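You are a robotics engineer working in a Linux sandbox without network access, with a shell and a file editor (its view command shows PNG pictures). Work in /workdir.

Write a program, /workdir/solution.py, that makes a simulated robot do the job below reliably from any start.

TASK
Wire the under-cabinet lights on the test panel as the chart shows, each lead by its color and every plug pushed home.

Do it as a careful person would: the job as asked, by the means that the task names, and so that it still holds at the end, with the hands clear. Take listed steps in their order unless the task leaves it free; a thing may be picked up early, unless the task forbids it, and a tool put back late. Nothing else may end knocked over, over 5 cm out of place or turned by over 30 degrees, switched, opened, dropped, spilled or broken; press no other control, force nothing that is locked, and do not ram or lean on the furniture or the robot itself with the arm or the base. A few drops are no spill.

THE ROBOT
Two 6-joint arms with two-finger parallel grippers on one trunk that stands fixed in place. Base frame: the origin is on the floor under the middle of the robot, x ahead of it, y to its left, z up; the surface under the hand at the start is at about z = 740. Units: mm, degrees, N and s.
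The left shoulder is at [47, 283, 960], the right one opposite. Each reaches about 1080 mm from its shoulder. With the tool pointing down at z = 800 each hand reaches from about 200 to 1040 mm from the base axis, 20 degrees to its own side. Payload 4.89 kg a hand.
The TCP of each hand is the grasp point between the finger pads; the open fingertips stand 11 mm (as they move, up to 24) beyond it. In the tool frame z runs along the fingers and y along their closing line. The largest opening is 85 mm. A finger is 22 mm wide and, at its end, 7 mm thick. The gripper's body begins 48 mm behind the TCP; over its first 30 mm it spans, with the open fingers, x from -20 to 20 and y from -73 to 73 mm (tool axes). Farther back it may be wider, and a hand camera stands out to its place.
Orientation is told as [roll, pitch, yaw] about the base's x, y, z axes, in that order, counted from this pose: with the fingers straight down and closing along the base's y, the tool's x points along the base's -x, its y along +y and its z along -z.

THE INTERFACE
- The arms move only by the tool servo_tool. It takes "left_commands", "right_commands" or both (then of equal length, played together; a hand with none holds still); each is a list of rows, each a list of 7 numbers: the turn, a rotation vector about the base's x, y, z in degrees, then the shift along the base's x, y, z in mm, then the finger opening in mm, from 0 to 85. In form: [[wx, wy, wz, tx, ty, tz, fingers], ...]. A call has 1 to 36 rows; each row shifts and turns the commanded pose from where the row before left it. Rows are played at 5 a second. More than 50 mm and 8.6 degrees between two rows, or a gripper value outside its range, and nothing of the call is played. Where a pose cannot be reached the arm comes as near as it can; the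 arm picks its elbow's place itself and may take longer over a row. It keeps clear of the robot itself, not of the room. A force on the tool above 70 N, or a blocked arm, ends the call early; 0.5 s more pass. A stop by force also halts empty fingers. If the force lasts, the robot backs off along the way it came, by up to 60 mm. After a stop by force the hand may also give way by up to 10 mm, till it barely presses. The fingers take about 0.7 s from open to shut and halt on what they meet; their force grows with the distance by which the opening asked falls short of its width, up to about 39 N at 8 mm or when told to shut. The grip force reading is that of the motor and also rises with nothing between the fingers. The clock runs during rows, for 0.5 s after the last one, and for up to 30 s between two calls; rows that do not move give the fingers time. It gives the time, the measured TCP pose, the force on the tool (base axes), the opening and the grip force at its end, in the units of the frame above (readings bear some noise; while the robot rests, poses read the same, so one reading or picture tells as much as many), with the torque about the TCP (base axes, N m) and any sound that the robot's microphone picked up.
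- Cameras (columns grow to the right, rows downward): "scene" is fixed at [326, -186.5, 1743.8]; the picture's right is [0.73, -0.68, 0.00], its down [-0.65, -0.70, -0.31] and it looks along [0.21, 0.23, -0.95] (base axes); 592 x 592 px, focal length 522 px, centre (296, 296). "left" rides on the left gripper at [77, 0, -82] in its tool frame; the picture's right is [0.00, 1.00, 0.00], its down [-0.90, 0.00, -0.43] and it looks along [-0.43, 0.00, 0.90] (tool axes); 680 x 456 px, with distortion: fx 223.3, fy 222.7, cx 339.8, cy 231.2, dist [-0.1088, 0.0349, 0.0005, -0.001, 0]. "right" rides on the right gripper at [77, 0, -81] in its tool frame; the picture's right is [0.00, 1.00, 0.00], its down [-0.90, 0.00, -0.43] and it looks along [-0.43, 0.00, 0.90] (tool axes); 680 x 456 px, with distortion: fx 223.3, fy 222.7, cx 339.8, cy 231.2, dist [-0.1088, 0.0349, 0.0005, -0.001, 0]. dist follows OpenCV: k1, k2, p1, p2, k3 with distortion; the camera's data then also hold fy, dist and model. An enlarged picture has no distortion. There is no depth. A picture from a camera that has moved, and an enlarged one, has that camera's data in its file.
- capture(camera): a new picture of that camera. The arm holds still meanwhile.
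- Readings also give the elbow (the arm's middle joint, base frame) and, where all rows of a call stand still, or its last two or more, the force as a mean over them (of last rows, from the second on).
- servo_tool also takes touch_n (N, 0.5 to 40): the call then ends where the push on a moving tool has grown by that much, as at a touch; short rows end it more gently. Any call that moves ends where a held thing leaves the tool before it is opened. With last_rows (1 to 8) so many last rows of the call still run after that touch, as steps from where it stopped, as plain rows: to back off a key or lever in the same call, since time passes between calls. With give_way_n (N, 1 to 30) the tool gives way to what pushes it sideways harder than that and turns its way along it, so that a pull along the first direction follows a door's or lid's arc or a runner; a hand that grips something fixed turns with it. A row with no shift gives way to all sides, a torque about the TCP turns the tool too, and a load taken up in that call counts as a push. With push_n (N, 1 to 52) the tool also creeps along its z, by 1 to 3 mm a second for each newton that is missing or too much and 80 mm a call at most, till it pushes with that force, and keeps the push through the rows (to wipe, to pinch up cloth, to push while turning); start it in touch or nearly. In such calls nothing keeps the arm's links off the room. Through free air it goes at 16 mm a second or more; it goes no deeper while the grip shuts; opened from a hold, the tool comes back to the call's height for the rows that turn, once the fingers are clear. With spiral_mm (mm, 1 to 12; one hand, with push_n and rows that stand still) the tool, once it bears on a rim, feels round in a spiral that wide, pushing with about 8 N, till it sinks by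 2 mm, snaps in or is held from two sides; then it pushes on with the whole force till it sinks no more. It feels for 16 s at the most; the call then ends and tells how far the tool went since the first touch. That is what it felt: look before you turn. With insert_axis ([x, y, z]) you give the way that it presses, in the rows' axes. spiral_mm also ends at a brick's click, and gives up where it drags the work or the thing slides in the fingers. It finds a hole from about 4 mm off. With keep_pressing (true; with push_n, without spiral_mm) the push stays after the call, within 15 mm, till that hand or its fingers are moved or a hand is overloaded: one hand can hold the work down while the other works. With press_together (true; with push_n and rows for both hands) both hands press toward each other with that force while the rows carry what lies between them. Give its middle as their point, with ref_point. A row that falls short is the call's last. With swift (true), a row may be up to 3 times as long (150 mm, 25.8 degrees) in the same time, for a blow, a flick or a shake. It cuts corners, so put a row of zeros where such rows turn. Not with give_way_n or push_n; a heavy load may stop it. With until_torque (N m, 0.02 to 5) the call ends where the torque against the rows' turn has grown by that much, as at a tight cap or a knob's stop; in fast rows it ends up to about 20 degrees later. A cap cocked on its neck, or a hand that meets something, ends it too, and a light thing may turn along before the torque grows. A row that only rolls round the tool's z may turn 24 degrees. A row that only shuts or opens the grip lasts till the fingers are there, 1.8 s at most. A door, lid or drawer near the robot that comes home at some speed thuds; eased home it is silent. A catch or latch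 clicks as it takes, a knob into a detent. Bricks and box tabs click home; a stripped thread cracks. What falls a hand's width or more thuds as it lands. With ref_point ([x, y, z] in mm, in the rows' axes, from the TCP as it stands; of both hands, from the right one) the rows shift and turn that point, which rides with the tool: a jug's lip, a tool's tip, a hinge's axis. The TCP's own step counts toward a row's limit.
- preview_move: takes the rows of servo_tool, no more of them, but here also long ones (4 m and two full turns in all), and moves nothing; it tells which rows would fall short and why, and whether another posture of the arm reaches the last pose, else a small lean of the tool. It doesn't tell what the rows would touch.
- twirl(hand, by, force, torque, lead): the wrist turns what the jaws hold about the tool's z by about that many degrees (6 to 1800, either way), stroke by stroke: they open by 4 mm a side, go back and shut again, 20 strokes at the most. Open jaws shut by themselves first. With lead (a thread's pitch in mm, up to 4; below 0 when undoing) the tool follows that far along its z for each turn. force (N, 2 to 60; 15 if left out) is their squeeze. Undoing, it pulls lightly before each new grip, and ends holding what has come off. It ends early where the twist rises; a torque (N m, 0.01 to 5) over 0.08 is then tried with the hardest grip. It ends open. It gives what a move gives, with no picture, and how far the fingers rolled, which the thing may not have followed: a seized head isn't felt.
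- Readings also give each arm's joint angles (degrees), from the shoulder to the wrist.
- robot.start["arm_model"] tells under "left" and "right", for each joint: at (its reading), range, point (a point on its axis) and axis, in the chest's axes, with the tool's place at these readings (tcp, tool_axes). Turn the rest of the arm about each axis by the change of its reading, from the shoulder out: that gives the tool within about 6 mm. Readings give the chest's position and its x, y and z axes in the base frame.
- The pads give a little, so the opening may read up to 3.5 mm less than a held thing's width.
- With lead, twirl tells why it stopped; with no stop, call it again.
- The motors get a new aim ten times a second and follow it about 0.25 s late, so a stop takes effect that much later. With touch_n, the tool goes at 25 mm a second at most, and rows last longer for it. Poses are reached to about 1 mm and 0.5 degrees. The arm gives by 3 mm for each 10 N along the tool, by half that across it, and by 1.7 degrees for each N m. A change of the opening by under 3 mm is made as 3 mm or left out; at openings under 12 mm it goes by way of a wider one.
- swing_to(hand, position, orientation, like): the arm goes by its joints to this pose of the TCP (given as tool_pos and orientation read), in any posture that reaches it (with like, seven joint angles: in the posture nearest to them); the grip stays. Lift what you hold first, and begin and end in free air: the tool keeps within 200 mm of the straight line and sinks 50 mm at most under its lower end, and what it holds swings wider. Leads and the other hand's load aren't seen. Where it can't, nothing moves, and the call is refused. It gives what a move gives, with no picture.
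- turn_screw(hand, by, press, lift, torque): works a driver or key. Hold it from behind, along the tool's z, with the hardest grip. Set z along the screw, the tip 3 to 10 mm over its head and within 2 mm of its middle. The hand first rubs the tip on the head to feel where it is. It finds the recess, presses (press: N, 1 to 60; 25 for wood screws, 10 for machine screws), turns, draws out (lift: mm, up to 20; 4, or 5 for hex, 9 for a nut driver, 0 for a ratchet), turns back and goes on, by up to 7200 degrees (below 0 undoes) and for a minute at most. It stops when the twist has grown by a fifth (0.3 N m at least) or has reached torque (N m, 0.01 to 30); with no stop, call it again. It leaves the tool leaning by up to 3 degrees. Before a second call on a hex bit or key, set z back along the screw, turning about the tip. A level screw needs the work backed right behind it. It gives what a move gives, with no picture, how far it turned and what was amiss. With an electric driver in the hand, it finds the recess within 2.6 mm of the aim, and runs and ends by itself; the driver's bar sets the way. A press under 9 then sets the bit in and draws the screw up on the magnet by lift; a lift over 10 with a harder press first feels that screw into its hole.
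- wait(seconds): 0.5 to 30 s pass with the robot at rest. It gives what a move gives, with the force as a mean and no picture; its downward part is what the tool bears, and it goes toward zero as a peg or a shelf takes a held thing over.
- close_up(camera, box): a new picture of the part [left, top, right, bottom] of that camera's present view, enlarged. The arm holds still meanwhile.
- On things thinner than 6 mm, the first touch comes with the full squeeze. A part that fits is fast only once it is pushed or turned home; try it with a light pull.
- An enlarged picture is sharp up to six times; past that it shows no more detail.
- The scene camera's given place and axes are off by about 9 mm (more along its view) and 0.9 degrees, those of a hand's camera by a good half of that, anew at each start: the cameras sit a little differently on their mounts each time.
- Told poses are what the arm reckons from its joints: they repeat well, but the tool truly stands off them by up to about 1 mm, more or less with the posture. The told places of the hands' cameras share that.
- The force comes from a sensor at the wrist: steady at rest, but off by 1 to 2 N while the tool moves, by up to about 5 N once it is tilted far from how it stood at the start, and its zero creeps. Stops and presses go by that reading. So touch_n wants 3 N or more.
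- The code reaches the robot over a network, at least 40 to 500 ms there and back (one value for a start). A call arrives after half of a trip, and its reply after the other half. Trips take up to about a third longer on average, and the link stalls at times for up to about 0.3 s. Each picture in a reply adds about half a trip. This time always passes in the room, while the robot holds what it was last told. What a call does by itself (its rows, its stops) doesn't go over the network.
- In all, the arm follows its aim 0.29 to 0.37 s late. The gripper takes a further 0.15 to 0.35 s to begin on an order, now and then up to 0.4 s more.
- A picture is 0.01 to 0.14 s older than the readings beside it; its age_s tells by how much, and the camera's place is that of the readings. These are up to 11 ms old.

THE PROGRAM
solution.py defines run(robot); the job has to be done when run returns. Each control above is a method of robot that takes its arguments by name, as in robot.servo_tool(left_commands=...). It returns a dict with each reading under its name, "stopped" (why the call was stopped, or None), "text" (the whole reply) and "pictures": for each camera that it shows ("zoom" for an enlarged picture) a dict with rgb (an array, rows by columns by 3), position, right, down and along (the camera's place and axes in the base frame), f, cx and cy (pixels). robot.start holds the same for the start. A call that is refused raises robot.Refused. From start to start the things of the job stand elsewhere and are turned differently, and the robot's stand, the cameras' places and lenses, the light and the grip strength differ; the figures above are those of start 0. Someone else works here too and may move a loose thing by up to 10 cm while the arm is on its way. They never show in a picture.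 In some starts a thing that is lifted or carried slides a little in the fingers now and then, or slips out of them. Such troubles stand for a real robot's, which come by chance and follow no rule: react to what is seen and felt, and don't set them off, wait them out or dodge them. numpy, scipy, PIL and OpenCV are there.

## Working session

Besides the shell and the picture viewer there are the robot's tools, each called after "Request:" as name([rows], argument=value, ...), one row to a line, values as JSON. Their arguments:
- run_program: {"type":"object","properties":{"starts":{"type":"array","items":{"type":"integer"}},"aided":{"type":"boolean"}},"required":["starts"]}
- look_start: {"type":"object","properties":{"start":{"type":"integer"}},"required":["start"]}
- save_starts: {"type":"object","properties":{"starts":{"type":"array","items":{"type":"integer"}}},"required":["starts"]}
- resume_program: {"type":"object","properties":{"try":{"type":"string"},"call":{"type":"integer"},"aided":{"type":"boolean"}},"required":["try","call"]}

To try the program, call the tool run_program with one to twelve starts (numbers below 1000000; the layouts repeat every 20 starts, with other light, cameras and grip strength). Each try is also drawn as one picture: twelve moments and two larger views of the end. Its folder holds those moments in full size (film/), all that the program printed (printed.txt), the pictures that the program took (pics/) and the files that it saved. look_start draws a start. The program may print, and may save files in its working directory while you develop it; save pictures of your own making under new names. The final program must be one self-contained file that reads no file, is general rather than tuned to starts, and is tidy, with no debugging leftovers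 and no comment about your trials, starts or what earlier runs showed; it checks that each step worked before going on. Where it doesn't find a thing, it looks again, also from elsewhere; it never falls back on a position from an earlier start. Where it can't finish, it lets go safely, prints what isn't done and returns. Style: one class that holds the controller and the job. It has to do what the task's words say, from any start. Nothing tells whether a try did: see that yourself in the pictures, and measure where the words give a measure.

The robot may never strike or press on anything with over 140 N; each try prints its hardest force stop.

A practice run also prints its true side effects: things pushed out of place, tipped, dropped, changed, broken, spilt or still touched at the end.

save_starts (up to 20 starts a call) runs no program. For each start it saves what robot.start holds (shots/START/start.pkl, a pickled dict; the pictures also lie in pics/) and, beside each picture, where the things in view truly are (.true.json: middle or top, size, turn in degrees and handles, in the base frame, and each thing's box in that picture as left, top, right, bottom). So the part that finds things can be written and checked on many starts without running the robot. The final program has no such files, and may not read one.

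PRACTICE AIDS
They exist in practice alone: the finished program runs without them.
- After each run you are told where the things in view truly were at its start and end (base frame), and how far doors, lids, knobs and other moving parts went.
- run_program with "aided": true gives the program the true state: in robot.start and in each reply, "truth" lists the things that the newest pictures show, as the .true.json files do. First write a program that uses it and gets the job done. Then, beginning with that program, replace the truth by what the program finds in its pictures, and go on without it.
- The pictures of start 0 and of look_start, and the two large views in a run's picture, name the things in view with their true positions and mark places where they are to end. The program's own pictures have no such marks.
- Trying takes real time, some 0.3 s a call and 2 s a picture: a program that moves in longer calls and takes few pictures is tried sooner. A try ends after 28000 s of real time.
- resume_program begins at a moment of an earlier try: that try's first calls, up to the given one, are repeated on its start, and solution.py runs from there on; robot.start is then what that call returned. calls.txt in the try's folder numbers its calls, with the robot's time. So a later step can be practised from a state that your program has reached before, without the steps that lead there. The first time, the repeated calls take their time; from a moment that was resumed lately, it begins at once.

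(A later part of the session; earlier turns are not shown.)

```bash
cd /workdir && cat dev/act.py
```

```text
    # ------------------------------------------------------------------ room on the bench

    def laid(self, u, v):
        """The shape that a lead takes when it is laid down with its bend at [u, v]."""
        marks, along = [0, 25, 52, 83, 118, 156, 186], np.arange(2, CORD_LENGTH / 2, CORD_STEP)
        leg = np.column_stack([np.interp(along, marks, [0, 4, 18, 45, 80, 115, 141]),
                               np.interp(along, marks, [0, 25, 48, 62, 58, 42, 33])])
        return {"path": np.concatenate([leg[::-1], leg * [1, -1]]) + [u, v], "bend": np.array([u, v]),
                "plugs": [np.array([u + 165, v + side * 33, 0]) for side in (1, -1)], "sockets": [], "whole": True}

    def outline(self, *leads):
        """Points all over the leads; for one lead, its cord's path comes first."""
        body = self.grid(np.arange(-PLUG_END, PLUG_END + 1, 6), [-4, 4]).reshape(-1, 2)
        parts = [np.empty((0, 2))]
        for lead in leads:
            plugs = lead["plugs"] + [np.array([-PLUG_BODY, SOCKETS[name], 0]) for name in lead["sockets"]]
            parts += [lead["path"], *(plug[:2] + self.turned(body, plug[2]) for plug in plugs)]
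        return np.concatenate(parts)

    def clearance(self, shapes, leads):
        """The distance from each shape to the nearest of the leads."""
        tree = cKDTree(self.outline(*leads))
        return np.array([tree.query(self.outline(shape))[0].min() for shape in shapes])

    def others(self, lead):
        return [other for other in self.leads if other is not lead]

    def turning(self, lead):
        """By how many degrees the lead turns to the left, from its first end to its second."""
        yaws = [180 + (0 if lead["sockets"] else lead["plugs"][0][2]),
                *self.bearing(np.diff(lead["path"][::3], axis=0)), lead["plugs"][-1][2]]
        return self.wrap(np.diff(yaws)).sum()

    def room(self, lead, grasp, gap, index):
        """The distance to all else from the open fingers at [u, v, yaw], by that index of the lead's path."""
        own = self.outline(lead)
        own = np.delete(own, slice(max(index - 10, 0), min(index + 11, len(lead["path"]))), 0)
        for plug in lead["plugs"]:
            if np.linalg.norm(plug[:2] - grasp[:2]) < PLUG_RADIUS:
                own = own[np.abs(self.turned(own - plug[:2], -plug[2])[:, 1]) > 4.5]
        points = np.concatenate([own, self.outline(*self.others(lead))])
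        offsets = np.abs(self.turned(points - grasp[:2], -grasp[2])) - [11, gap / 2 + 7]
        return np.linalg.norm(offsets.clip(0), axis=1).min(initial=99)

    def can_work(self, hand, grasp):
        """Whether the hand can come down to the bench at [u, v, yaw], clear of the panel and of other things."""
        place, yaw = np.array(grasp[:2]), grasp[2]
        fingers = place + self.turned(self.grid([-18, 18], [-45, 45]), yaw)
        if fingers[..., 0].max() > -4 or not self.reaches(hand, [*place, FINGER_REACH, 0, 0, yaw]):
            return False
        body = place + self.turned(self.grid(np.arange(-120, 41, 20), np.arange(-80, 81, 20)), yaw)
        return self.on_bench(body[(body[..., 0] > -430) & (body[..., 0] < -20)])

    def on_bench(self, points):
        cells = (points - [MAP_U[0], MAP_V[0]]).clip(0, np.array(self.maps["bench"].shape) - 1).astype(int)
        return self.maps["bench"][cells[:, 0], cells[:, 1]].all()

    def zone(self, lead, link):
        """The area that wiring the link with this lead takes up, as the equations of its edges."""
        left, right = (SOCKETS[name] for name in link[1:])
        depth = PLUG_BODY + PLUG_END + 0.46 * np.sqrt(CORD_LENGTH ** 2 - (left - right) ** 2)
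        loop = [[0, left + 15], [0, right - 15], [-0.7 * depth, left + 15], [-0.7 * depth, right - 15],
                [-depth, left - 35], [-depth, right + 35]]
        return ConvexHull(np.concatenate([self.outline(lead), loop])).equations

    @staticmethod
    def enters(points, zone, margin):
        return (points @ zone[:, :2].T + zone[:, 2]).max(-1).min(-1) < margin

    def in_the_way(self, lead, zone, margin):
        return [other for other in self.others(lead)
                if not other["sockets"] and self.enters(self.outline(other), zone, margin)]

    def openings(self, lead, link, margin=0):
        """The ways to begin the link with a loose lead so that its other plug is neither dragged nor covered.

        Each is the distance from the socket to the other plug, the plug's index and the socket.
        """
        if not lead["whole"] or any(abs(plug[2]) > 70 for plug in lead["plugs"]):
            return []
        turning, found = self.turning(lead), []
        for k in (0, 1):
            side = np.sign(turning) * (1 - 2 * k)
            socket = link[1] if side > 0 else link[2]
            rear = np.array([-PLUG_BODY - PLUG_END, SOCKETS[socket]])
            leg, other = lead["path"][-26 if k else 25], lead["plugs"][1 - k]
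            aside = -side * self.turned(other[:2] - leg, -self.bearing(rear - leg))[1]
            distance = np.linalg.norm(other[:2] - PLUG_END * self.heading(other[2]) - rear)
            if abs(abs(turning) - 180) < 75 and aside > 30 + margin and distance < 230 - 2 * margin:
                found.append((distance, k, socket))
        return found

    def plug_hold(self, lead, k, yaw, socket):
        """The hand that can take the lead's plug at this yaw and put it into the socket, or None."""
        plug = lead["plugs"][k]
        index = 0 if k == 0 and not lead["sockets"] else len(lead["path"]) - 1
        if self.room(lead, plug, PLUG_GAP, index) > 3:
            for hand in self.hands_for(SOCKETS[socket]):
                if self.can_work(hand, [*plug[:2], yaw]) and self.reaches(hand, [-30, SOCKETS[socket], 50, 0, 0, 0]):
                    return hand
        return None

    def cord_grasps(self, lead, wanted):
        """The grasps on the cord as (cost, index, [u, v, yaw]), first those near that index and with room."""
        path, rated = lead["path"], []
        for index in range(4, len(path) - 4):
            grasp = np.array([*path[index], self.bearing(path[index + 2] - path[index - 2])])
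            cramp = max(7 - self.room(lead, grasp, CORD_GAP, index), 0)
            rated.append((abs(index - wanted) / 2 + 3 * cramp, index, grasp))
        return sorted(rated, key=lambda rating: rating[0])

    def cord_holds(self, lead, wanted):
        """The ways to take the cord near that index of its path, the best first: index, hand and yaw."""
        wanted += (0, 0, -12, 12, -24, 24, -36, 36)[self.setbacks % 8]
        for _, index, grasp in self.cord_grasps(lead, wanted):
            holds = [(index, hand, yaw) for hand in self.hands_for(grasp[1]) for yaw in grasp[2] + [-180, 0, 180]
                     if self.can_work(hand, [*grasp[:2], yaw])]
            if holds:
                return holds
        return []

    # ------------------------------------------------------------------ handling

    def pinch(self, hand, place, yaw, width):
        """Feels for the bench round the place and grips what lies there: the hand's height, or None."""
        gap = self.gap[hand]
        if (self.move(hand, [*place, FINGER_REACH + 12, 0, 0, yaw], step=25)
                and not self.move(hand, [*place, FINGER_REACH - 12, 0, 0, yaw], step=2, touch_n=3)):
            touch = self.pose(hand)[2]
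            self.move(hand, [*place, touch + 1.3, 0, 0, yaw])
            if touch < FINGER_REACH + 3.5 and abs(self.grip(hand, 0) - width) < 2:
                return touch + 1.3
        self.release(hand, gap)
        return None

    def release(self, hand, gap):
        if self.gap[hand] != gap:
            self.grip(hand, gap)
        pose = self.pose(hand)
        self.move(hand, [*pose[:2], max(pose[2], 100), *pose[3:]], step=25, settle=0)

    def set_down(self, hand, place, yaw, height, gap):
        """Lowers whatever the hand may hold to the bench and lets go."""
        self.move(hand, *([*place, h, 0, 0, yaw] for h in (max(self.pose(hand)[2], 55), 55)), step=25)
        self.move(hand, [*place, height + 0.5, 0, 0, yaw], step=4, touch_n=4)
        self.release(hand, gap)

    def take_plug(self, hand, colour, plug, yaw):
        """Grips a loose plug: the place, yaw and height of the grasp, or None."""
        self.gap[hand] = PLUG_GAP
        if not self.travel(hand, [*plug[:2], 110, 0, 0, yaw]):
            return None
        read = self.look_at(hand, plug[:2] - 48, plug[:2] + 48, PLUG_RADIUS, colour)
        seen, fit = self.fit_plug(read, plug, [(9, 1, 10, 2), (1, 0.25, 2, 0.5)])
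        if fit < 0.5:
            return None
        yaw += self.wrap(seen[2] - yaw)
        place = seen[:2] - 2 * self.heading(yaw)
        height = self.pinch(hand, place, yaw, 2 * PLUG_RADIUS)
        return height and (place, yaw, height)

    def take_cord(self, hand, lead, index, yaw):
        """Grips a cord at that index of its path: the place and height of the grasp, or None.

        After a setback it allows for a cord that stands off the bench, and so isn't where it seemed.
        """
        span = 4 if self.setbacks else 8
        place, part = lead["path"][index], lead["path"][max(index - span, 0):index + span + 1]
        self.gap[hand] = CORD_GAP
        if not self.travel(hand, [*place, 110, 0, 0, yaw]):
            return None
        read = self.look_at(hand, place - 55, place + 55, 3, lead["colour"])
        along, across = self.heading(np.array([yaw, yaw + 90]))
        trials = self.grid(np.arange(0, 41 if self.setbacks else 1, 2), np.arange(-6, 6.1, 0.5)).reshape(-1, 2)
        shifts = trials @ [(self.eye[:2] - place) / self.eye[2], across]
        seen = part + (shifts + 0.42 * trials[:, :1] * along)[:, None]
        fits = np.mean([read(seen + side * across) for side in (-1, 0, 1)], axis=(0, 2))
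        best = (fits - np.abs(trials) @ [0.004, 0.01]).argmax()
        if fits[best] < 0.5:
            return None
        height = self.pinch(hand, place + shifts[best], yaw, CORD_WIDTH)
        return height and (place + shifts[best], height)

    def relay(self, lead, costs):
        """Lifts a loose lead by the middle of its cord and lays it down at the spot that costs least."""
        middle = len(lead["path"]) // 2
        costs = costs + 0.3 * (22 - self.clearance(self.spots, self.others(lead))).clip(0)
        order = [k for k in costs.argsort() if self.on_bench(self.outline(self.spots[k]))]
        ends = lead["path"][[0, -1]].mean(0).clip([-330, -330], [-130, 450])
        options = []
        for rank, (index, hand, yaw) in enumerate(self.cord_holds(lead, middle)):
            hang = HANG + CORD_STEP * min(abs(index - middle), 30)
            high = FINGER_REACH + hang + 45
            tops = [top for top in (ends, lead["path"][index]) if self.reaches(hand, [*top, high, 0, 0, yaw])]
            for top, turn in itertools.product(tops[:1], (90, -90)):
                for k in order:
                    u, v = self.spots[k]["bend"]
                    if (u + hang < -45 and self.can_work(hand, [u, v, turn])
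                            and self.reaches(hand, [u + hang, v, high, 0, 0, turn])):
                        options.append((costs[k] + abs(turn - yaw) / 2000 + rank / 100,
                                        index, hand, yaw, top, u, v, turn, hang))
                        break
        if not options:
            return False
        index, hand, yaw, top, u, v, turn, hang = min(options, key=lambda option: option[0])[1:]
        hold = self.take_cord(hand, lead, index, yaw)
        if not hold:
            return False
        place, height = hold
        lift = [[*place + (top - place) * (1 - cos), height + (hang + 45) * sin, 0, 0, yaw]
                for cos, sin in self.heading(np.array([20, 45, 70, 90]))]
        lay = [[u + hang * (1 - sin), v, height + 1 + hang * cos, 0, 0, turn]
               for cos, sin in self.heading(np.arange(0, 91, 15))]
        self.move(hand, *lift, [u + hang, v, height + hang + 45, 0, 0, turn], step=25, settle=3)
        done = not self.reading["stopped"] and self.move(hand, *lay, step=18)
        self.release(hand, CORD_GAP)
        return done

    def draw_out(self, lead, link):
        """Takes the cord near the free plug of a half-wired lead and lays that end where there is room."""
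        side = 1 if link[1] in lead["sockets"] else -1
        spots = [(distance, spot) for spot in self.spots for distance, _, socket in self.openings(spot, link, 15)
                 if socket in lead["sockets"]]
        ends = [{**spot, "path": spot["path"][::side][-25:], "plugs": spot["plugs"][::side][1:]} for _, spot in spots]
        costs = [distance / 20 for distance, _ in spots] - self.clearance(ends, self.others(lead)).clip(0, 35)
        end, options = ends[costs.argmin()]["path"], []
        for rank, (index, hand, yaw) in enumerate(self.cord_holds(lead, len(lead["path"]) - 9)):
            k = max(index - len(lead["path"]), 2 - len(end))
            goal = end[k]
            if np.linalg.norm(goal - lead["path"][0]) > 0.85 * CORD_STEP * index:
                goal = lead["path"][0] + 0.85 * CORD_STEP * index * self.heading(self.bearing(goal - lead["path"][0]))
            swing = side * 180 + self.bearing(end[k + 2] - end[k - 2]) - self.wrap(np.diff(
                [180, *self.bearing(np.diff(lead["path"][:index + 3:2], axis=0))])).sum()
            options += [(-share, rank, index, hand, yaw, goal, yaw + share * swing) for share in (1, 0.7, 0.4, 0)
                        if self.can_work(hand, [*goal, yaw + share * swing])]
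        if not options:
            return False
        index, hand, yaw, goal, turn = min(options, key=lambda option: option[:2])[2:]
        hold = self.take_cord(hand, lead, index, yaw)
        if not hold:
            return False
        place, height = hold
        done = self.move(hand, [*place, height + 35, 0, 0, yaw], [*goal, height + 35, 0, 0, turn], step=20)
        self.set_down(hand, goal, turn, height, CORD_GAP)
        return done

    def relax(self, hand, tare):
        """Shifts the hand till it neither pushes nor pulls at what it holds."""
        for _ in range(4):
            load = self.reading[hand + "_force"] - tare
            if np.linalg.norm(load) < 2.5:
                break
            shift = (load / 4).clip(-4, 4)
            self.aim[hand][:3] += shift
            self.servo(hand, [[0, 0, 0, *shift, self.gap[hand]]] + [[0, 0, 0, 0, 0, 0, self.gap[hand]]] * 2)

    def holds_fast(self, hand, tare):
        """Tries the plug that the hand has pushed in with a light pull."""
        self.relax(hand, tare)
        seat, heard = np.array([*self.from_base(hand, self.aim[hand])[:3], 0, 0, 0]), len(self.sounds)
        if self.move(hand, seat - [5, 0, 0, 0, 0, 0], step=0.3, touch_n=3) or "pop" in self.sounds[heard:]:
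            return False
        self.move(hand, seat + [0.5, 0, 0, 0, 0, 0], step=1)
        return True

    def push_home(self, hand, socket, height):
        """Pushes the plug that the hand holds before the socket in till it snaps, feeling for the hole if need be."""
        v, tare, heard = SOCKETS[socket], np.array(self.reading[hand + "_force"]), len(self.sounds)
        view = self.close_up(hand, [[u, v + side, SOCKET_H] for u in (-75, 20) for side in (-25, 25)])
        found = self.spot_sockets(view, [socket], 4)
        if found:
            v = found[socket][1]
        if not self.move(hand, [-28, v, height, 0, 0, 0], step=4, settle=0):
            return False
        self.move(hand, [PUSH_U, v, height, 0, 0, 0], step=1.5, touch_n=20)
        if "snap" not in self.sounds[heard:]:
            self.move(hand, [-29, v, height, 0, 0, 0], step=4)
            self.servo(hand, [[0] * 7] * 3, push_n=26, spiral_mm=5, insert_axis=[*self.heading(self.frame[hand][3]), 0])
            self.aim[hand] = self.measured(hand)
            if "snap" not in self.sounds[heard:]:
                return False
            self.move(hand, [*self.pose(hand)[:3] - [1.5, 0, 1], 0, 0, 0], settle=2)
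        return self.holds_fast(hand, tare)

    def plug_in(self, hand, lead, k, yaw, socket):
        """Takes one of the lead's loose plugs and puts it into the socket, or else back."""
        hold = self.take_plug(hand, lead["colour"], lead["plugs"][k], yaw)
        if not hold:
            return False
        (place, yaw, height), v = hold, SOCKETS[socket]
        level = height + SOCKET_H - PLUG_RADIUS - 0.3
        if (self.move(hand, [*place, CARRY_H, 0, 0, yaw], [-45, v, CARRY_H, 0, 0, 0], [-37, v, level, 0, 0, 0],
                      step=22, settle=2) and self.push_home(hand, socket, level)):
            self.release(hand, PLUG_GAP)
            self.seated[socket] = lead["colour"]
            return True
        u, v, h, _, _, turn = self.pose(hand)
        self.move(hand, [min(u, -45), v, h, 0, 0, turn], [min(u, -45), v, CARRY_H, 0, 0, turn], step=10)
        self.set_down(hand, place, yaw, height, PLUG_GAP)
        return self.inspect(socket, lead["colour"])

    def press_in(self, hand, socket, missing):
        """Feels for a plug that stands out of the socket by that much and pushes it home. False if there is none."""
        u, v, h = -PLUG_BODY - 1 - max(missing, 0), SOCKETS[socket], FINGER_REACH + SOCKET_H - PLUG_RADIUS + 1
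        self.gap[hand] = PLUG_GAP
        held = (self.travel(hand, [u, v, 90, 0, 0, 0]) and self.move(hand, [u, v, h, 0, 0, 0], step=4, touch_n=4)
                and abs(self.grip(hand, 0) - 2 * PLUG_RADIUS) < 2)
        if held:
            tare = np.array(self.reading[hand + "_force"])
            self.move(hand, [PUSH_U, v, h, 0, 0, 0], step=1.5, touch_n=20)
            held = self.holds_fast(hand, tare)
        self.release(hand, PLUG_GAP)
        return held

    def inspect(self, socket, colour):
        """Makes sure whether a plug is home in the socket: by sight, and by feel where that isn't as expected."""
        v = SOCKETS[socket]
        hand = max(self.hands_for(v), key=lambda hand: self.reaches(hand, [15, v, SOCKET_H, 0, 0, 0]))
        missing = self.depth_missing(hand, socket, colour)
        if socket in self.seated and missing is not None and missing < 2:
            return True
        if (socket in self.seated or missing is not None) and self.press_in(hand, socket, missing or 0):
            self.seated[socket] = colour
        else:
            self.seated.pop(socket, None)
        return socket in self.seated

    # ------------------------------------------------------------------ the job

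    def open_links(self):
        """The links still to be made, a begun one first."""
        links = [link for link in CHART if not set(link[1:]) <= set(self.seated)]
        return sorted(links, key=lambda link: set(link[1:]).isdisjoint(self.seated))

    def clear_away(self, leads, zone):
        """Lays one of the leads outside the zone, near where it will be wanted and out of the way till then."""
        leads = sorted(leads, key=lambda lead: self.cord_grasps(lead, len(lead["path"]) // 2)[0][0])
        lead = leads[self.setbacks // 2 % len(leads)]
        links = self.open_links()
        own = next((link for link in links[1:] if link[0] == lead["colour"]), links[0])
        outlines = np.array([self.outline(spot) for spot in self.spots])
        costs = 8.0 * self.enters(outlines, zone, 30)
        for link in links[1:]:
            if link is own:
                break
            middle = (SOCKETS[link[1]] + SOCKETS[link[2]]) / 2
            costs += self.enters(outlines, self.zone(self.laid(-270, middle), link), 20)
        costs += [0.8 * (not self.openings(spot, own, 15))
                  + np.linalg.norm(spot["bend"] - [-270, SOCKETS[own[1]]]) / 1000 for spot in self.spots]
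        return self.relay(lead, costs)

    def begin_link(self, link):
        """Takes the next step toward the first plug of a link."""
        leads = [lead for lead in self.leads if lead["colour"] == link[0] and not lead["sockets"]]
        homes = [(min(ways)[0], spot) for spot in self.spots if (ways := self.openings(spot, link, 15))
                 and self.on_bench(self.outline(spot))]
        gaps = self.clearance([spot for _, spot in homes], [lead for lead in self.leads if lead["sockets"]])
        crowding = (22 - gaps).clip(0) + (38 - gaps).clip(0) / 100
        options = []
        for lead in leads:
            for (distance, spot), crowd in zip(homes, crowding):
                zone = self.zone(spot, link)
                cost = 1.2 + distance / 300 + crowd + len(self.in_the_way(lead, zone, 20))
                options.append((cost + np.linalg.norm(lead["path"].mean(0) - spot["bend"]) / 3000, lead, zone, spot))
            zone = self.zone(lead, link)
            blockers = self.in_the_way(lead, zone, 8)
            for distance, k, socket in self.openings(lead, link) if self.setbacks % 4 != 3 else []:
                if blockers or self.plug_hold(lead, k, lead["plugs"][k][2], socket):
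                    options.append((distance / 300 + len(blockers), lead, zone, (k, socket)))
        if not options:
            return False
        _, lead, zone, way = min(options, key=lambda option: option[0])
        in_place = isinstance(way, tuple)
        blockers = self.in_the_way(lead, zone, 8 if in_place else 20)
        if blockers:
            return self.clear_away(blockers, zone)
        if not in_place:
            return self.relay(lead, np.array([np.linalg.norm(spot["bend"] - way["bend"]) / 20 for spot in self.spots]))
        k, socket = way
        yaw = lead["plugs"][k][2]
        return self.plug_in(self.plug_hold(lead, k, yaw, socket), lead, k, yaw, socket)

    def finish_link(self, link):
        """Takes the next step toward the second plug of a link."""
        lead = next((lead for lead in self.leads if set(lead["sockets"]) & set(link[1:])), None)
        if lead is None:
            return False
        zone = self.zone(lead, link)
        blockers = self.in_the_way(lead, zone, 0)
        if blockers and self.setbacks < 4:
            return self.clear_away(blockers, zone)
        socket, side = (link[2], 1) if link[1] in self.seated else (link[1], -1)
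        if lead["whole"] and self.setbacks % 4 != 3:
            for yaw in (self.turning(lead) - 180 * side, lead["plugs"][0][2]):
                hand = self.plug_hold(lead, 0, yaw, socket)
                if hand:
                    return self.plug_in(hand, lead, 0, yaw, socket)
        return self.draw_out(lead, link)

    def wire(self):
        """Looks and takes one step at a time till every plug is seen to be home, or nothing helps."""
        for _ in range(70):
            if "pop" in self.sounds or not self.open_links():
                for socket in sorted(self.seated, key=SOCKETS.get):
                    self.inspect(socket, self.seated[socket])
            if not self.open_links() or self.setbacks > 15:
                return
            self.sounds = []
            self.survey()
            link = self.open_links()[0]
            step = self.begin_link if set(link[1:]).isdisjoint(self.seated) else self.finish_link
            self.setbacks = 0 if step(link) else self.setbacks + 1

    def run(self):
        try:
            if self.find_panel():
                self.wire()
            else:
                print("The panel wasn't found.")
        except self.robot.Refused as refusal:
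            print(f"The robot refused a call: {refusal}")
            self.aim = {hand: self.measured(hand) for hand in SIDES}
        for hand in SIDES:
            self.release(hand, max(self.gap[hand], PLUG_GAP))
            self.rest(hand)
        for colour, first, second in self.open_links():
            print(f"Not done: the {colour} lead from {first} to {second}.")
```

```bash
cd /workdir && cat dev/see.py; for f in dbg.py res.py tail_e1.py tail.py tail_final.py tail_x.py build.sh final.sh brief.sh off.py t7.py hp.py mont.py; do echo "--- $f"; cat dev/$f; done
```

```text
    @staticmethod
    def colour_maps(picture, cell):
        """How much each pixel of a view from above looks like a lead of each colour, 0 to 1."""
        shrink = max(1, round(2 / cell))
        small = cv2.resize(picture, None, fx=1 / shrink, fy=1 / shrink, interpolation=cv2.INTER_AREA)
        ground = cv2.resize(cv2.medianBlur(small, 25), picture.shape[1::-1]).astype(np.float32)
        smooth = cv2.GaussianBlur(picture.astype(np.float32), (0, 0), 0.5 / cell)
        red, green, blue = np.moveaxis(np.log((smooth + 6) / (ground + 6)), -1, 0)
        tint = (red + green) / 2 - blue
        yellow = np.clip((tint - 0.25) / 0.6, 0, 1)
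        headroom = np.clip(0.8 * np.log(256 / (ground.max(2) + 6)), 0.1, 0.4)
        maps = {"white": np.clip((np.minimum(green, blue) / headroom - 0.25) / 0.75, 0, 1) * (1 - yellow),
                "yellow": yellow,
                "black": np.clip((-np.maximum(red, green) - 0.4) / 0.5, 0, 1)}
        return maps, ground

    def mosaic(self, views):
        """Colour maps of the bench at 1 mm a pixel, and where it is bare bench top."""
        points = self.at_height(self.grid(np.arange(*MAP_U), np.arange(*MAP_V)), 3)
        maps = {name: np.zeros(points.shape[:2], np.float32) for name in COLOURS}
        ground = np.zeros(points.shape, np.float32)
        depth = np.zeros(points.shape[:2], np.float32)
        for view in views:
            picture, shown = self.rectify(view, points)
            part, part_ground = self.colour_maps(picture, 1)
            inside = cv2.distanceTransform(shown.astype(np.uint8), cv2.DIST_L1, 3)
            better = inside > depth
            depth[better] = inside[better]
            if better.any():
                ground[better] = part_ground[better] / np.median(part_ground[better], axis=0).clip(1)
            for name in maps:
                maps[name][better] = part[name][better]
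        grey = (np.abs(np.log((ground[..., 0] + 0.02) / (ground[..., 2] + 0.02))) < 0.25) & (ground[..., 1] > 0.25)
        labels, _ = ndimage.label(ndimage.binary_opening(grey, np.ones((9, 9))))
        maps["bench"] = ndimage.binary_fill_holes(labels == np.bincount(labels[labels > 0], minlength=2).argmax())
        return maps

    @staticmethod
    def sampler(image, corner=(MAP_U[0], MAP_V[0]), cell=1):
        """A function that reads the map at points [u, v]."""
        image = image.astype(np.float32)
        return lambda points: ndimage.map_coordinates(
            image, np.moveaxis((np.asarray(points) - corner) / cell, -1, 0), order=1, mode="nearest")

    def fit_plug(self, read, guess, stages, front=33, widening=1):
        """The plug outline [u, v, yaw] near the guess that best fits a colour map, and how well.

        Each stage is (reach, step) of the search in mm and (reach, step) in degrees. The outline
        is compared up to `front` mm ahead of the plug's middle. A slanting view widens it.
        """
        spots = self.grid(np.arange(-32.5, front, 1.25), np.arange(-9.375, 9.5, 1.25)).reshape(-1, 2)
        along, across = spots[:, 0], np.abs(spots[:, 1])
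        body = (np.abs(along) < PLUG_BODY) & (across < PLUG_RADIUS)
        tail = (along < -PLUG_BODY) & (across < np.interp(along, [-26, -24, -14], [1.5, 2.7, 4]))
        pin = (along > PLUG_BODY) & (along < PLUG_END + 1) & (across < 3.2)
        outside = ~(body | tail | pin)
        flank = outside & (np.abs(along) < PLUG_BODY)
        nose = outside & (along > PLUG_BODY) & (along < PLUG_BODY + 6) & (across < 7)
        neck = outside & (along < -PLUG_BODY) & (along > -PLUG_BODY - 6) & (across < 7.5)
        ahead = outside & (along > PLUG_END) & (across < 2)
        rim = body & ((across > 3) | (np.abs(along) > 10))
        weights = sum(share * part / max(part.sum(), 1) for share, part in (
            (0.25, body), (0.55, rim), (0.2, tail), (-0.5, flank), (-0.25, nose), (-0.15, neck), (-0.1, ahead)))
        spots, weights = spots[weights != 0] * [1, widening], weights[weights != 0]
        best = np.array(guess, float)
        for reach, step, turn, notch in stages:
            places = best[:2] + self.grid(*[np.arange(-reach, reach + step / 2, step)] * 2).reshape(-1, 2)
            yaws = best[2] + np.arange(-turn, turn + notch / 2, notch)
            scores = np.array([read(places[:, None] + self.turned(spots, yaw)) @ weights for yaw in yaws])
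            k, n = np.unravel_index(scores.argmax(), scores.shape)
            best = np.array([*places[n], self.wrap(yaws[k])])
        return best, scores.max()

    def find_plugs(self, maps, colour, eye):
        """The loose plugs of that colour as (fit, [u, v, yaw]), the best first."""
        thick = cv2.GaussianBlur(maps[colour], (0, 0), 4) * ndimage.binary_dilation(maps["bench"], iterations=8)
        peaks = np.argwhere((thick > 0.55) & (thick == ndimage.maximum_filter(thick, 11)))
        peaks = sorted(peaks, key=lambda peak: -thick[tuple(peak)])[:40]
        read, fits = self.sampler(maps[colour]), []
        for peak in peaks:
            place = peak + np.array([MAP_U[0], MAP_V[0]])
            if all(np.linalg.norm(place - plug[:2]) > 8 for _, plug in fits):
                widening = np.hypot(1, (place[1] - eye[1]) / eye[2])
                plug, score = self.fit_plug(read, [*place, 0], [(8, 2, 175, 10), (2, 1, 8, 2)], widening=widening)
                if plug[0] + PLUG_END * abs(self.heading(plug[2])[0]) < 3:
                    fits.append((score, plug))
        plugs = []
        for score, plug in sorted(fits, key=lambda fit: -fit[0]):
            if score > 0.5 and all(np.linalg.norm(plug[:2] - other[:2]) > 11 for _, other in plugs):
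                plugs.append((score, plug))
        return plugs

    def trace(self, support, plug, targets):
        """Follows the cord from a plug by a beam search that favours smooth paths of the cord's length.

        Returns (cost, path) for the best path to each target plug, and last for the best open-ended one.
        """
        step, width = CORD_STEP, 600
        places = np.array([plug[:2] - PLUG_END * self.heading(plug[2])])
        yaws, costs, history = np.array([plug[2] + 180.0]), np.zeros(1), []
        ends = [(np.inf, 0, 0)] * (len(targets) + 1)
        for count in range(1, int(CORD_LENGTH * 1.12 / step)):
            bends = np.arange(-48, 49, 6) if count == 1 else np.arange(-24, 25, 6)
            parents = np.repeat(np.arange(len(yaws)), len(bends))
            bends = np.tile(bends, len(yaws))
            yaws = yaws[parents] + bends
            ahead = step * self.heading(yaws)
            places = places[parents] + ahead
            costs = costs[parents] + 1 - (support(places) + support(places - ahead / 2)) / 2 + (bends / 30) ** 2
            order = costs.argsort()
            cells = np.column_stack([places / 1.5, yaws % 360 / 6])[order].round() @ [1e6, 1e2, 1]
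            keep = order[np.sort(np.unique(cells, return_index=True)[1])]
            keep = keep[costs[keep] < costs[keep[0]] + 20]
            patches = (places[keep] // 12) @ [1e3, 1]
            order = patches.argsort(kind="stable")
            rank = np.arange(len(keep)) - np.searchsorted(patches[order], patches[order])
            keep = keep[np.sort(order[rank < 12])[:width]]
            places, yaws, costs = places[keep], yaws[keep], costs[keep]
            history.append((places, parents[keep]))
            for k, target in enumerate(targets):
                miss = np.linalg.norm(places - target[:2] + PLUG_END * self.heading(target[2]), axis=1)
                total = (costs + (miss / 4) ** 2 + (self.wrap(yaws - target[2]) / 35) ** 2
                         + ((count * step - CORD_LENGTH) / 12) ** 2)
                ends[k] = min(ends[k], (total.min(), count, total.argmin()))
            if count * step <= CORD_LENGTH:
                ends[-1] = (costs[0], count, 0)
        found = []
        for total, count, index in ends:
            path = []
            for places, parents in history[:count][::-1]:
                path.append(places[index])
                index = parents[index]
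            found.append((total, np.array(path[::-1])))
        return found

    def find_leads(self, maps, colour, eye):
        """The leads of that colour. Each has its cord's path, the sockets that it sits in, its loose
        plugs, and whether both of its ends were seen. The path runs through the ends in that order."""
        links = [link[1:] for link in CHART if link[0] == colour]
        sockets = [name for link in links for name in link if name in self.seated]
        parallax = (eye[2] - 3) / (eye[2] - SOCKET_H)
        rears = [eye[:2] + parallax * ([-PLUG_BODY - PLUG_END, SOCKETS[name]] - eye[:2]) for name in sockets]
        ends = [np.array([u + PLUG_END, v, 0]) for u, v in rears]
        plugs = [(fit, plug) for fit, plug in self.find_plugs(maps, colour, eye)
                 if all(np.linalg.norm(plug[:2] - end[:2]) > 14 for end in ends)]
        plugs = plugs[:2 * len(links) - len(sockets) + 3]
        ends += [plug for _, plug in plugs]
        worth = [40] * len(sockets) + [60 * (fit - 0.45) for fit, _ in plugs]
        other = np.maximum(*(maps[name] for name in COLOURS if name != colour))
        support = self.sampler(np.maximum(cv2.GaussianBlur(maps[colour], (0, 0), 1) / 0.8,
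                                          0.8 * cv2.GaussianBlur(other, (0, 0), 1)).clip(0, 1))
        traces = [self.trace(support, end, ends) for end in ends]

        def lead(*pair):
            cost, path = traces[pair[0]][pair[1] if len(pair) == 2 else -1]
            if len(pair) == 2 and traces[pair[1]][pair[0]][0] < cost:
                cost, path = traces[pair[1]][pair[0]][0], traces[pair[1]][pair[0]][1][::-1]
            gain = sum(worth[k] for k in pair) - (cost if len(pair) == 2 else 14 + min(cost / 4, 12))
            along = CORD_STEP * np.arange(len(path))
            hung = sum((1 - way / 110).clip(0) for k, way in zip(pair, (along, along[::-1])) if k < len(sockets))
            path = path + (eye[:2] - path) * (1 - 1 / parallax) * np.reshape(hung, (-1, 1))
            return {"colour": colour, "path": path, "cost": cost, "gain": gain, "ends": pair, "whole": len(pair) == 2,
                    "sockets": [sockets[k] for k in pair if k < len(sockets)],
                    "plugs": [ends[k] + [*(eye - ends[k])[:2] * 3 / eye[2], 0] for k in pair if k >= len(sockets)]}

        wired = [lead(*map(sockets.index, link)) for link in links if set(link) <= set(sockets)]
        open_ends = [k for k in range(len(ends)) if all(k not in done["ends"] for done in wired)]
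        options = [lead(k) for k in open_ends]
        options += [lead(i, j) for i, j in itertools.combinations(open_ends, 2) if j >= len(sockets)]
        options = [option for option in options if option["gain"] > 0]
        choices = [choice for count in range(len(links) - len(wired) + 1)
                   for choice in itertools.combinations(options, count)
                   if all(set(a["ends"]).isdisjoint(b["ends"]) for a, b in itertools.combinations(choice, 2))]
        return wired + list(max(choices, key=lambda choice: sum(option["gain"] for option in choice)))

    def survey(self):
        """Looks over the bench, from elsewhere too if an end of a lead is missing."""
        best = -1
        for hand, pose in ((self.active, [-150, -20, 490, 0, 0, 0]), ("right", [-120, -170, 450, 0, 0, 0]),
                           ("left", [-120, 130, 450, 0, 0, 0])):
            self.travel(hand, pose)
            views = self.overlook(hand)
            maps, eye = self.mosaic(views), self.camera(views[0])[0]
            leads = [lead for colour in COLOURS for lead in self.find_leads(maps, colour, eye)]
            count = sum(len(lead["ends"]) for lead in leads)
            if count > best:
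                best, self.eye, self.maps, self.leads = count, eye, maps, leads
            if count == len(SOCKETS):
                break

    def look_at(self, hand, low, high, height, colour):
        """A close look at a patch between two corners; returns a function that reads its colour map."""
        points = self.grid(*(np.arange(a, b, 0.5) for a, b in zip(low, high)))
        view = self.close_up(hand, self.at_height(points[::10, ::10], height))
        picture, _ = self.rectify(view, self.at_height(points, height))
        return self.sampler(self.colour_maps(picture, 0.5)[0][colour], low, 0.5)

    def depth_missing(self, hand, socket, colour):
        """Looks closely at a socket: by how far a plug of that colour stands out of it, or None if none shows."""
        v = SOCKETS[socket]
        self.travel(hand, [15, v, 125, 0, 0, 0])
        read = self.look_at(hand, [-85, v - 35], [-6, v + 35], SOCKET_H, colour)
        plug, fit = self.fit_plug(read, [-PLUG_BODY - 4, v, 0], [(8, 1, 4, 4), (1, 0.25, 2, 1)], front=4)
        return -PLUG_BODY - plug[0] if fit > 0.4 and abs(plug[1] - v) < 4 else None
--- dbg.py

import pickle,sys
def say(*a):
    with open('log.txt','a') as f: print(*a,file=f)
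def draw(w,m,leads):
    im=np.dstack([m['white']+m['yellow'],m['white']+m['yellow'],m['white']+m['black']]).clip(0,1)*200+40*m['bench'][...,None]
    im=im.astype(np.uint8).copy()
    px=lambda p:np.round((np.array(p)[...,:2]-[MAP_U[0],MAP_V[0]])[...,::-1]).astype(np.int32)
    for k,l in enumerate(leads):
        cv2.polylines(im,[px(l['path'])],False,[(0,255,0),(255,0,255),(0,200,255),(255,128,0),(255,0,0)][k%5],1)
        for p in l['plugs']: cv2.line(im,px(p),px(p[:2]+30*w.heading(p[2])),(255,0,0),2)
    return im[::-1,::-1,::-1].copy()
def pack(q): return {k:x for k,x in q.items() if k!='rgb'}|{'jpg':cv2.imencode('.png',q['rgb'])[1]}
class Dev(LightWiring):
    ns=0; nk=0; calls=0
    def note(s,*a): say(f"{s.reading['time']:.0f}",*a)
    def servo(s,hand,rows,**o):
        aim=s.aim[hand].copy()
        ok=super().servo(hand,rows,**o); r=s.reading
        extra=[l[:150] for l in r['text'].split('\n') if not l.startswith(('left_','right_','chest','time','left joints','right joints'))]
        say(f"  {r['time']:.0f} {hand[0]} n{len(rows)}",s.pose(hand).round(1).tolist(),r[hand+'_force'],'gap',r[hand+'_finger_gap'],f"e{np.linalg.norm((aim-s.measured(hand))[:3]):.1f}",o or '',*extra,'ASTRAY' if not ok and not r['stopped'] and 'out of reach' not in r['text'] else '')
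        return ok
    def overlook(s,hand):
        v=super().overlook(hand); s.ns+=1
        pickle.dump(([pack(q) for q in v],s.frame,s.mount,dict(s.seated)),open(f'sv{s.ns:02d}.pkl','wb'))
        return v
    def survey(s):
        super().survey()
        cv2.imwrite(f'sv{s.ns:02d}.png',draw(s,s.maps,s.leads))
        pickle.dump((s.frame,s.mount,dict(s.seated),s.leads,s.maps['bench'],s.setbacks,s.active),open(f'st{s.ns:02d}.pkl','wb'))
        s.note(f'SURVEY {s.ns} sb{s.setbacks}',' | '.join(f"{l['colour'][0]} {'>'.join(l['sockets'])} c{l['cost']:.0f} {[p.round().astype(int).tolist() for p in l['plugs']]}" for l in s.leads))
    def take_cord(s,hand,lead,index,yaw):
        f=sys._getframe(1); L=f.f_locals
        if f.f_code.co_name=='relay': s.note('RELAY',lead['colour'],lead['path'][index].round(),index-L['middle'],hand,round(yaw),'to',[int(L['u']),int(L['v'])],L['turn'])
        else: s.note('DRAW',lead['colour'],lead['path'][index].round(),index,hand,round(yaw),'to',L['goal'].round(),round(L['turn']))
        r=super().take_cord(hand,lead,index,yaw); s.note('cord',r and (r[0]-lead['path'][index]).round(1)); return r
    def plug_in(s,hand,lead,k,yaw,socket):
        s.note('PLUG',lead['colour'],lead['plugs'][k].round(),round(yaw),hand,socket)
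        return super().plug_in(hand,lead,k,yaw,socket)
    def fit_plug(s,read,guess,*a,**k):
        r=super().fit_plug(read,guess,*a,**k); n=sys._getframe(1).f_code.co_name
        if n!='find_plugs': s.note('plug' if n=='take_plug' else 'inspect',np.round(guess,1),r[0].round(1),round(r[1],2))
        return r
    def press_in(s,hand,socket,missing):
        r=super().press_in(hand,socket,missing); s.note('PRESS',socket,missing,r); return r
    def calibrate(s,hand):
        r=super().calibrate(hand); s.note('calib',hand,r,s.frame[hand].round(1),s.mount[hand].round(1)); return r
--- res.py

class Proxy:
    def __init__(s,robot,start): s._r=robot; s.start=start
    def __getattr__(s,k): return getattr(s._r,k)
def resumed(robot,st,gaps,cls=None):
    frame,mount,seated,leads,bench,sb,active=pickle.load(open(st,'rb'))
    start=dict(robot.start); pics={}
    for h in SIDES:
        r=robot.capture(camera=h); pics[h]=r['pictures'][h]
    n=int(st.split('start')[1].split('/')[0])
    start['pictures']=pics; start.setdefault('arm_model',ARM)
    w=(cls or Dev)(Proxy(robot,start)); w.frame,w.mount,w.seated,w.leads,w.maps,w.active=frame,mount,seated,leads,{'bench':bench},active
    w.gap.update(gaps); return w
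ARM={h:{'point':[[60,420*s,0]]} for h,s in SIDES.items()}
--- tail_e1.py

def run(robot):
    w=resumed(robot,'/workdir/runs/010_start28/st11.pkl',{'left':0,'right':22})
    w.move('left',[-150,160,285.4,0,0,-90],step=10,settle=8)
    w.move('right',[-150,-150,380,0,0,0],[-150,-130,200,0,0,0],settle=2)
    vs=[]
    P=[[u,v,h] for u in(-220,-80) for v in(90,230) for h in(0,280)]
    for k in range(2):
        vs.append(w.close_up('right',P)); vs.append(w.close_up('right',[[u,v,h] for u in(-200,-100) for v in(100,220) for h in(0,120)]))
        vs.append(w.close_up('left',[[u,v,h] for u in(-200,-100) for v in(100,220) for h in(0,120)]))
        w.robot.wait(seconds=3)
    pickle.dump(([pack(q) for q in vs],w.frame,w.mount,{}),open('e1.pkl','wb'))
--- tail.py

def run(robot):
    Dev(robot).run()
--- tail_final.py


def run(robot):
    LightWiring(robot).run()
--- tail_x.py

def run(robot):
    w=Dev(robot); w.find_panel(); h='left'
    w.calibrate(h); w.frame['right']=w.frame[h]
    m,leads=w.survey()
    p=min((p for l in leads if l['colour']=='white' for p in l['plugs']),key=lambda p:abs(p[1]))
    a=p[:2]-2*w.heading(p[2]); yaw=p[2]; w.gap[h]=24
    w.travel(h,[*a,110,0,0,yaw])
    say(robot.preview_move(left_commands=[[0,0,0,-340,380,0,24],[0,0,0,900,0,0,24]])['text'])
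    v=w.close_up(h,w.at_height(a+w.grid([-45,45],[-45,45]),6))
    pts=a+w.grid(*[np.arange(-50,50,.5)]*2); pic,_=w.rectify(v,w.at_height(pts,6)); maps,_=w.colour_maps(pic,.5)
    q,sc=w.fit_plug(w.sampler(maps['white'],pts[0,0],.5),p,[(6,1,10,2),(1,.25,2,.5)]); say(p,q,sc)
    a=q[:2]-2*w.heading(q[2]); yaw=q[2]
    w.move(h,[*a,32,0,0,yaw],step=25); w.move(h,[*a,15,0,0,yaw],step=2,touch_n=3); z=w.pose(h)[2]+1.3
    w.move(h,[*a,z,0,0,yaw]); w.grip(h,0); z=w.pose(h)[2]
    w.move(h,[*a,85,0,0,yaw],[-45,0,85,0,0,0],step=25)
    for dy,dz,mode in [(0,0,'s'),(0,0,'p'),(1,0,'m'),(2,0,'m'),(0,1,'m'),(0,-1,'m'),(0,2,'m'),(0,-2,'m'),(3,0,'s'),(0,3,'s'),(-2,-3,'s'),(6,0,'s')]:
        say('TEST',dy,dz,mode)
        w.move(h,[-36,dy,z+24+dz,0,0,0],step=10,settle=2)
        v=w.close_up(h,w.grid([-70,20],[-25,25])@np.array([[1,0,0],[0,1,0]])+[0,0,30]); say(w.spot_sockets(v,['1'],4))
        w.move(h,[-28,dy,z+24+dz,0,0,0],step=4)
        if mode=='m':
            w.move(h,[-10,dy,z+24+dz,0,0,0],step=1.5,touch_n=22)
        else:
            w.servo(h,[[0]*7]*3,push_n=24,insert_axis=[1,0,0],**({'spiral_mm':4} if mode=='s' else {}))
        w.servo(h,[[0]*7]*3)
        w.aim[h]=w.measured(h); q=w.pose(h)
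        for k in (2,4,6): w.move(h,[q[0]-k,q[1],q[2],0,0,0],step=1,settle=3)
        w.move(h,[-36,q[1],q[2],0,0,0],step=2)
        w.aim[h]=w.measured(h)
--- build.sh
cd /workdir; cat dev/core.py dev/see.py dev/act.py dev/dbg.py dev/tail.py > solution.py; python -m py_compile solution.py
--- final.sh
cd /workdir; cat dev/core.py dev/see.py dev/act.py dev/tail_final.py > solution.py; python -m py_compile solution.py
--- brief.sh
for d in "$@"; do printf "== %s: " $d; grep -v '^  ' $d/log.txt | grep 'SURVEY\|RELAY\|PLUG\|DRAW\|PRESS\|PULL' | awk '$2=="SURVEY"{if($4!="sb0")printf "!"; next}{printf " %s%s", substr($2,1,1), ($2=="PLUG"?":"$NF:substr($3,1,1))} END{print ""}'; done
for d in "$@"; do cat $d/log.txt; done | grep '^  ' | sed -e 's/.*gap [0-9.]* e[0-9.]* *//' | sed -e 's/[0-9][0-9.]*/N/g' -e 's/left\|right/X/g' | cut -c1-190| sort | uniq -c | sort -rn
--- off.py
import sys,pickle,time,importlib.util
import numpy as np,cv2
def mod(*parts):
    src=''.join(open('/workdir/dev/'+p).read() for p in parts); g={'__name__':'x'}; exec(compile(src,'sol','exec'),g); return g
def make(g,frame,mount):
    w=g['LightWiring'].__new__(g['LightWiring']); w.frame=frame; w.mount=mount; w.seated={}; return w
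def loadsv(g,path):
    v,frame,mount,seated=pickle.load(open(path,'rb'))
    for q in v: q['rgb']=cv2.imdecode(q['jpg'],1)
    w=make(g,frame,mount); w.seated=seated
    return w,v
--- t7.py
# crude planner test: saved survey, motions replaced by their ideal results
import sys; sys.path.insert(0,'dev')
from off import *
g=mod('core.py','see.py','act.py'); L=g['LightWiring']; S=g['SOCKETS']
class R: pass
class F(L):
    def take_cord(s,hand,lead,index,yaw):
        fr=sys._getframe(1); LL=fr.f_locals; print('  ',fr.f_code.co_name,lead['colour'],lead['path'][index].round(),index,hand,round(yaw),LL.get('u'),LL.get('v'))
        if fr.f_code.co_name=='relay':
            u,v=LL['u'],LL['v']; s.leads=[l for l in s.leads if l is not lead]+[{**s.laid(u,v),'colour':lead['colour']}]
        s.active=hand; s.ok=True
    def plug_in(s,hand,lead,k,yaw,socket):
        print('   PLUG',lead['colour'],lead['plugs'][k].round(),round(yaw),hand,socket)
        s.seated[socket]=lead['colour']; rear=np.array([-38,S[socket]])
        if lead['sockets']:
            a,b=S[lead['sockets'][0]],S[socket]; d=.44*np.sqrt(376**2-(a-b)**2); t=np.linspace(0,np.pi,94)
            new={**lead,'path':np.c_[-38-d*np.sin(t),a+(b-a)*(1-np.cos(t))/2],'sockets':lead['sockets']+[socket],'plugs':[]}
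        else:
            p=lead['path'][::-1] if k else lead['path']; w=(1-np.arange(len(p))/50).clip(0)[:,None]
            new={**lead,'path':p+w*(rear-p[0]),'sockets':[socket],'plugs':[lead['plugs'][1-k]]}
        s.leads=[l for l in s.leads if l is not lead]+[new]; s.ok=True; s.active=hand
for f in sys.argv[1:]:
    w0,v=loadsv(g,f); r=R(); n=f.split('start')[1].split('/')[0]; r.start=pickle.load(open(f'shots/{int(n)%20}/start.pkl','rb'))
    w=F(r); w.frame,w.mount=w0.frame,w0.mount
    w.eye=w.camera(v[0])[0]; w.maps=w.mosaic(v); eye=w.camera(v[0])[0]; w.leads=[l for c in g['COLOURS'] for l in w.find_leads(w.maps,c,eye)]
    print(f)
    for _ in range(25):
        if not w.open_links(): break
        link=w.open_links()[0]; w.ok=False; t=time.time()
        (w.begin_link if set(link[1:]).isdisjoint(w.seated) else w.finish_link)(link)
        print('     ',round(time.time()-t,1),w.ok)
--- hp.py
import re,glob,os,json,sys
from PIL import Image
def hand_pics(d):
    calls=[l.split() for l in open(d+'/calls.txt') if l[0].isdigit()]
    pcs=[c for c in calls if c[3] in('close_up','capture')]
    files=sorted((f for f in glob.glob(d+'/pics/*.png') if not os.path.basename(f).startswith('000')),key=lambda f:int(os.path.basename(f).split('_')[0]))
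    out=[]
    for f in files:
        j=json.load(open(f[:-4]+'.json'))
        if 'zoom' in f and 860<j['position'][2]<880: out.append(f)
    return out
if __name__=='__main__':
    for d in sys.argv[1:]: print(hand_pics(d))
--- mont.py
import sys
from PIL import Image
out,cols=sys.argv[1],int(sys.argv[2]); fs=sys.argv[3:]
ims=[Image.open(f).convert('RGB') for f in fs]
w=max(i.width for i in ims);h=max(i.height for i in ims)
W=Image.new('RGB',(w*cols,h*((len(ims)+cols-1)//cols)))
for k,i in enumerate(ims): W.paste(i,((k%cols)*w,(k//cols)*h))
W.save(out)
```

Request:
resume_program(try="010_start28", call=276)

```text
start 28: the program ran to its end; ended at 490 s after 12 calls; force stops 0; side effects: li yellow lead is still touched; picture: runs/011_start28/film.png
truly, at the start (base frame, mm): white link lead middle [503.0, 303.0, 742.0]; white barrel plug middle [618.0, 316.0, 746.0], turned -104.0 degrees; white barrel plug middle [597.0, 235.0, 746.0], turned -104.0 degrees; black link lead middle [483.0, 146.0, 743.0]; black barrel plug middle [593.0, 183.0, 746.0], turned -93.0 degrees; black barrel plug middle [589.0, 100.0, 746.0], turned -93.0 degrees; white link lead middle [498.0, 76.0, 742.0]; white barrel plug middle [597.0, 136.0, 746.0], turned -80.0 degrees; white barrel plug middle [612.0, 54.0, 746.0], turned -80.0 degrees; yellow link lead middle [433.0, -50.0, 742.0]; yellow barrel plug middle [540.0, -6.0, 746.0], turned -89.0 degrees; yellow barrel plug middle [542.0, -90.0, 746.0], turned -89.0 degrees; white link lead middle [426.0, -343.0, 742.0]; white barrel plug middle [511.0, -265.0, 746.0], turned -69.0 degrees; white barrel plug middle [541.0, -343.0, 746.0], turned -69.0 degrees; hot handle middle [494.0, -490.0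, 787.0], turned -90.0 degrees
truly, at the end (base frame, mm): white link lead middle [549.0, -61.0, 754.0]; white barrel plug middle [656.0, 0.0, 770.0], turned -90.0 degrees; white barrel plug middle [656.0, -125.0, 770.0], turned -90.0 degrees; black link lead middle [314.0, 83.0, 742.0]; black barrel plug middle [420.0, 95.0, 746.0], turned -105.0 degrees; black barrel plug middle [421.0, 29.0, 746.0], turned -102.0 degrees; white link lead middle [565.0, -90.0, 753.0]; white barrel plug middle [656.0, 40.0, 770.0], turned -90.0 degrees; white barrel plug middle [656.0, -220.0, 770.0], turned -90.0 degrees; yellow link lead middle [519.0, 200.0, 925.0]; yellow barrel plug middle [519.0, 222.0, 803.0], turned -90.0 degrees; yellow barrel plug middle [519.0, 170.0, 823.0], turned -90.0 degrees; white link lead middle [569.0, -178.0, 753.0]; white barrel plug middle [656.0, -40.0, 770.0], turned -90.0 degrees; white barrel plug middle [656.0, -315.0, 770.0], turned -90.0 degrees; wiring chart middle [894.0, -87.0, 873.0], turned -89.0 degrees
```

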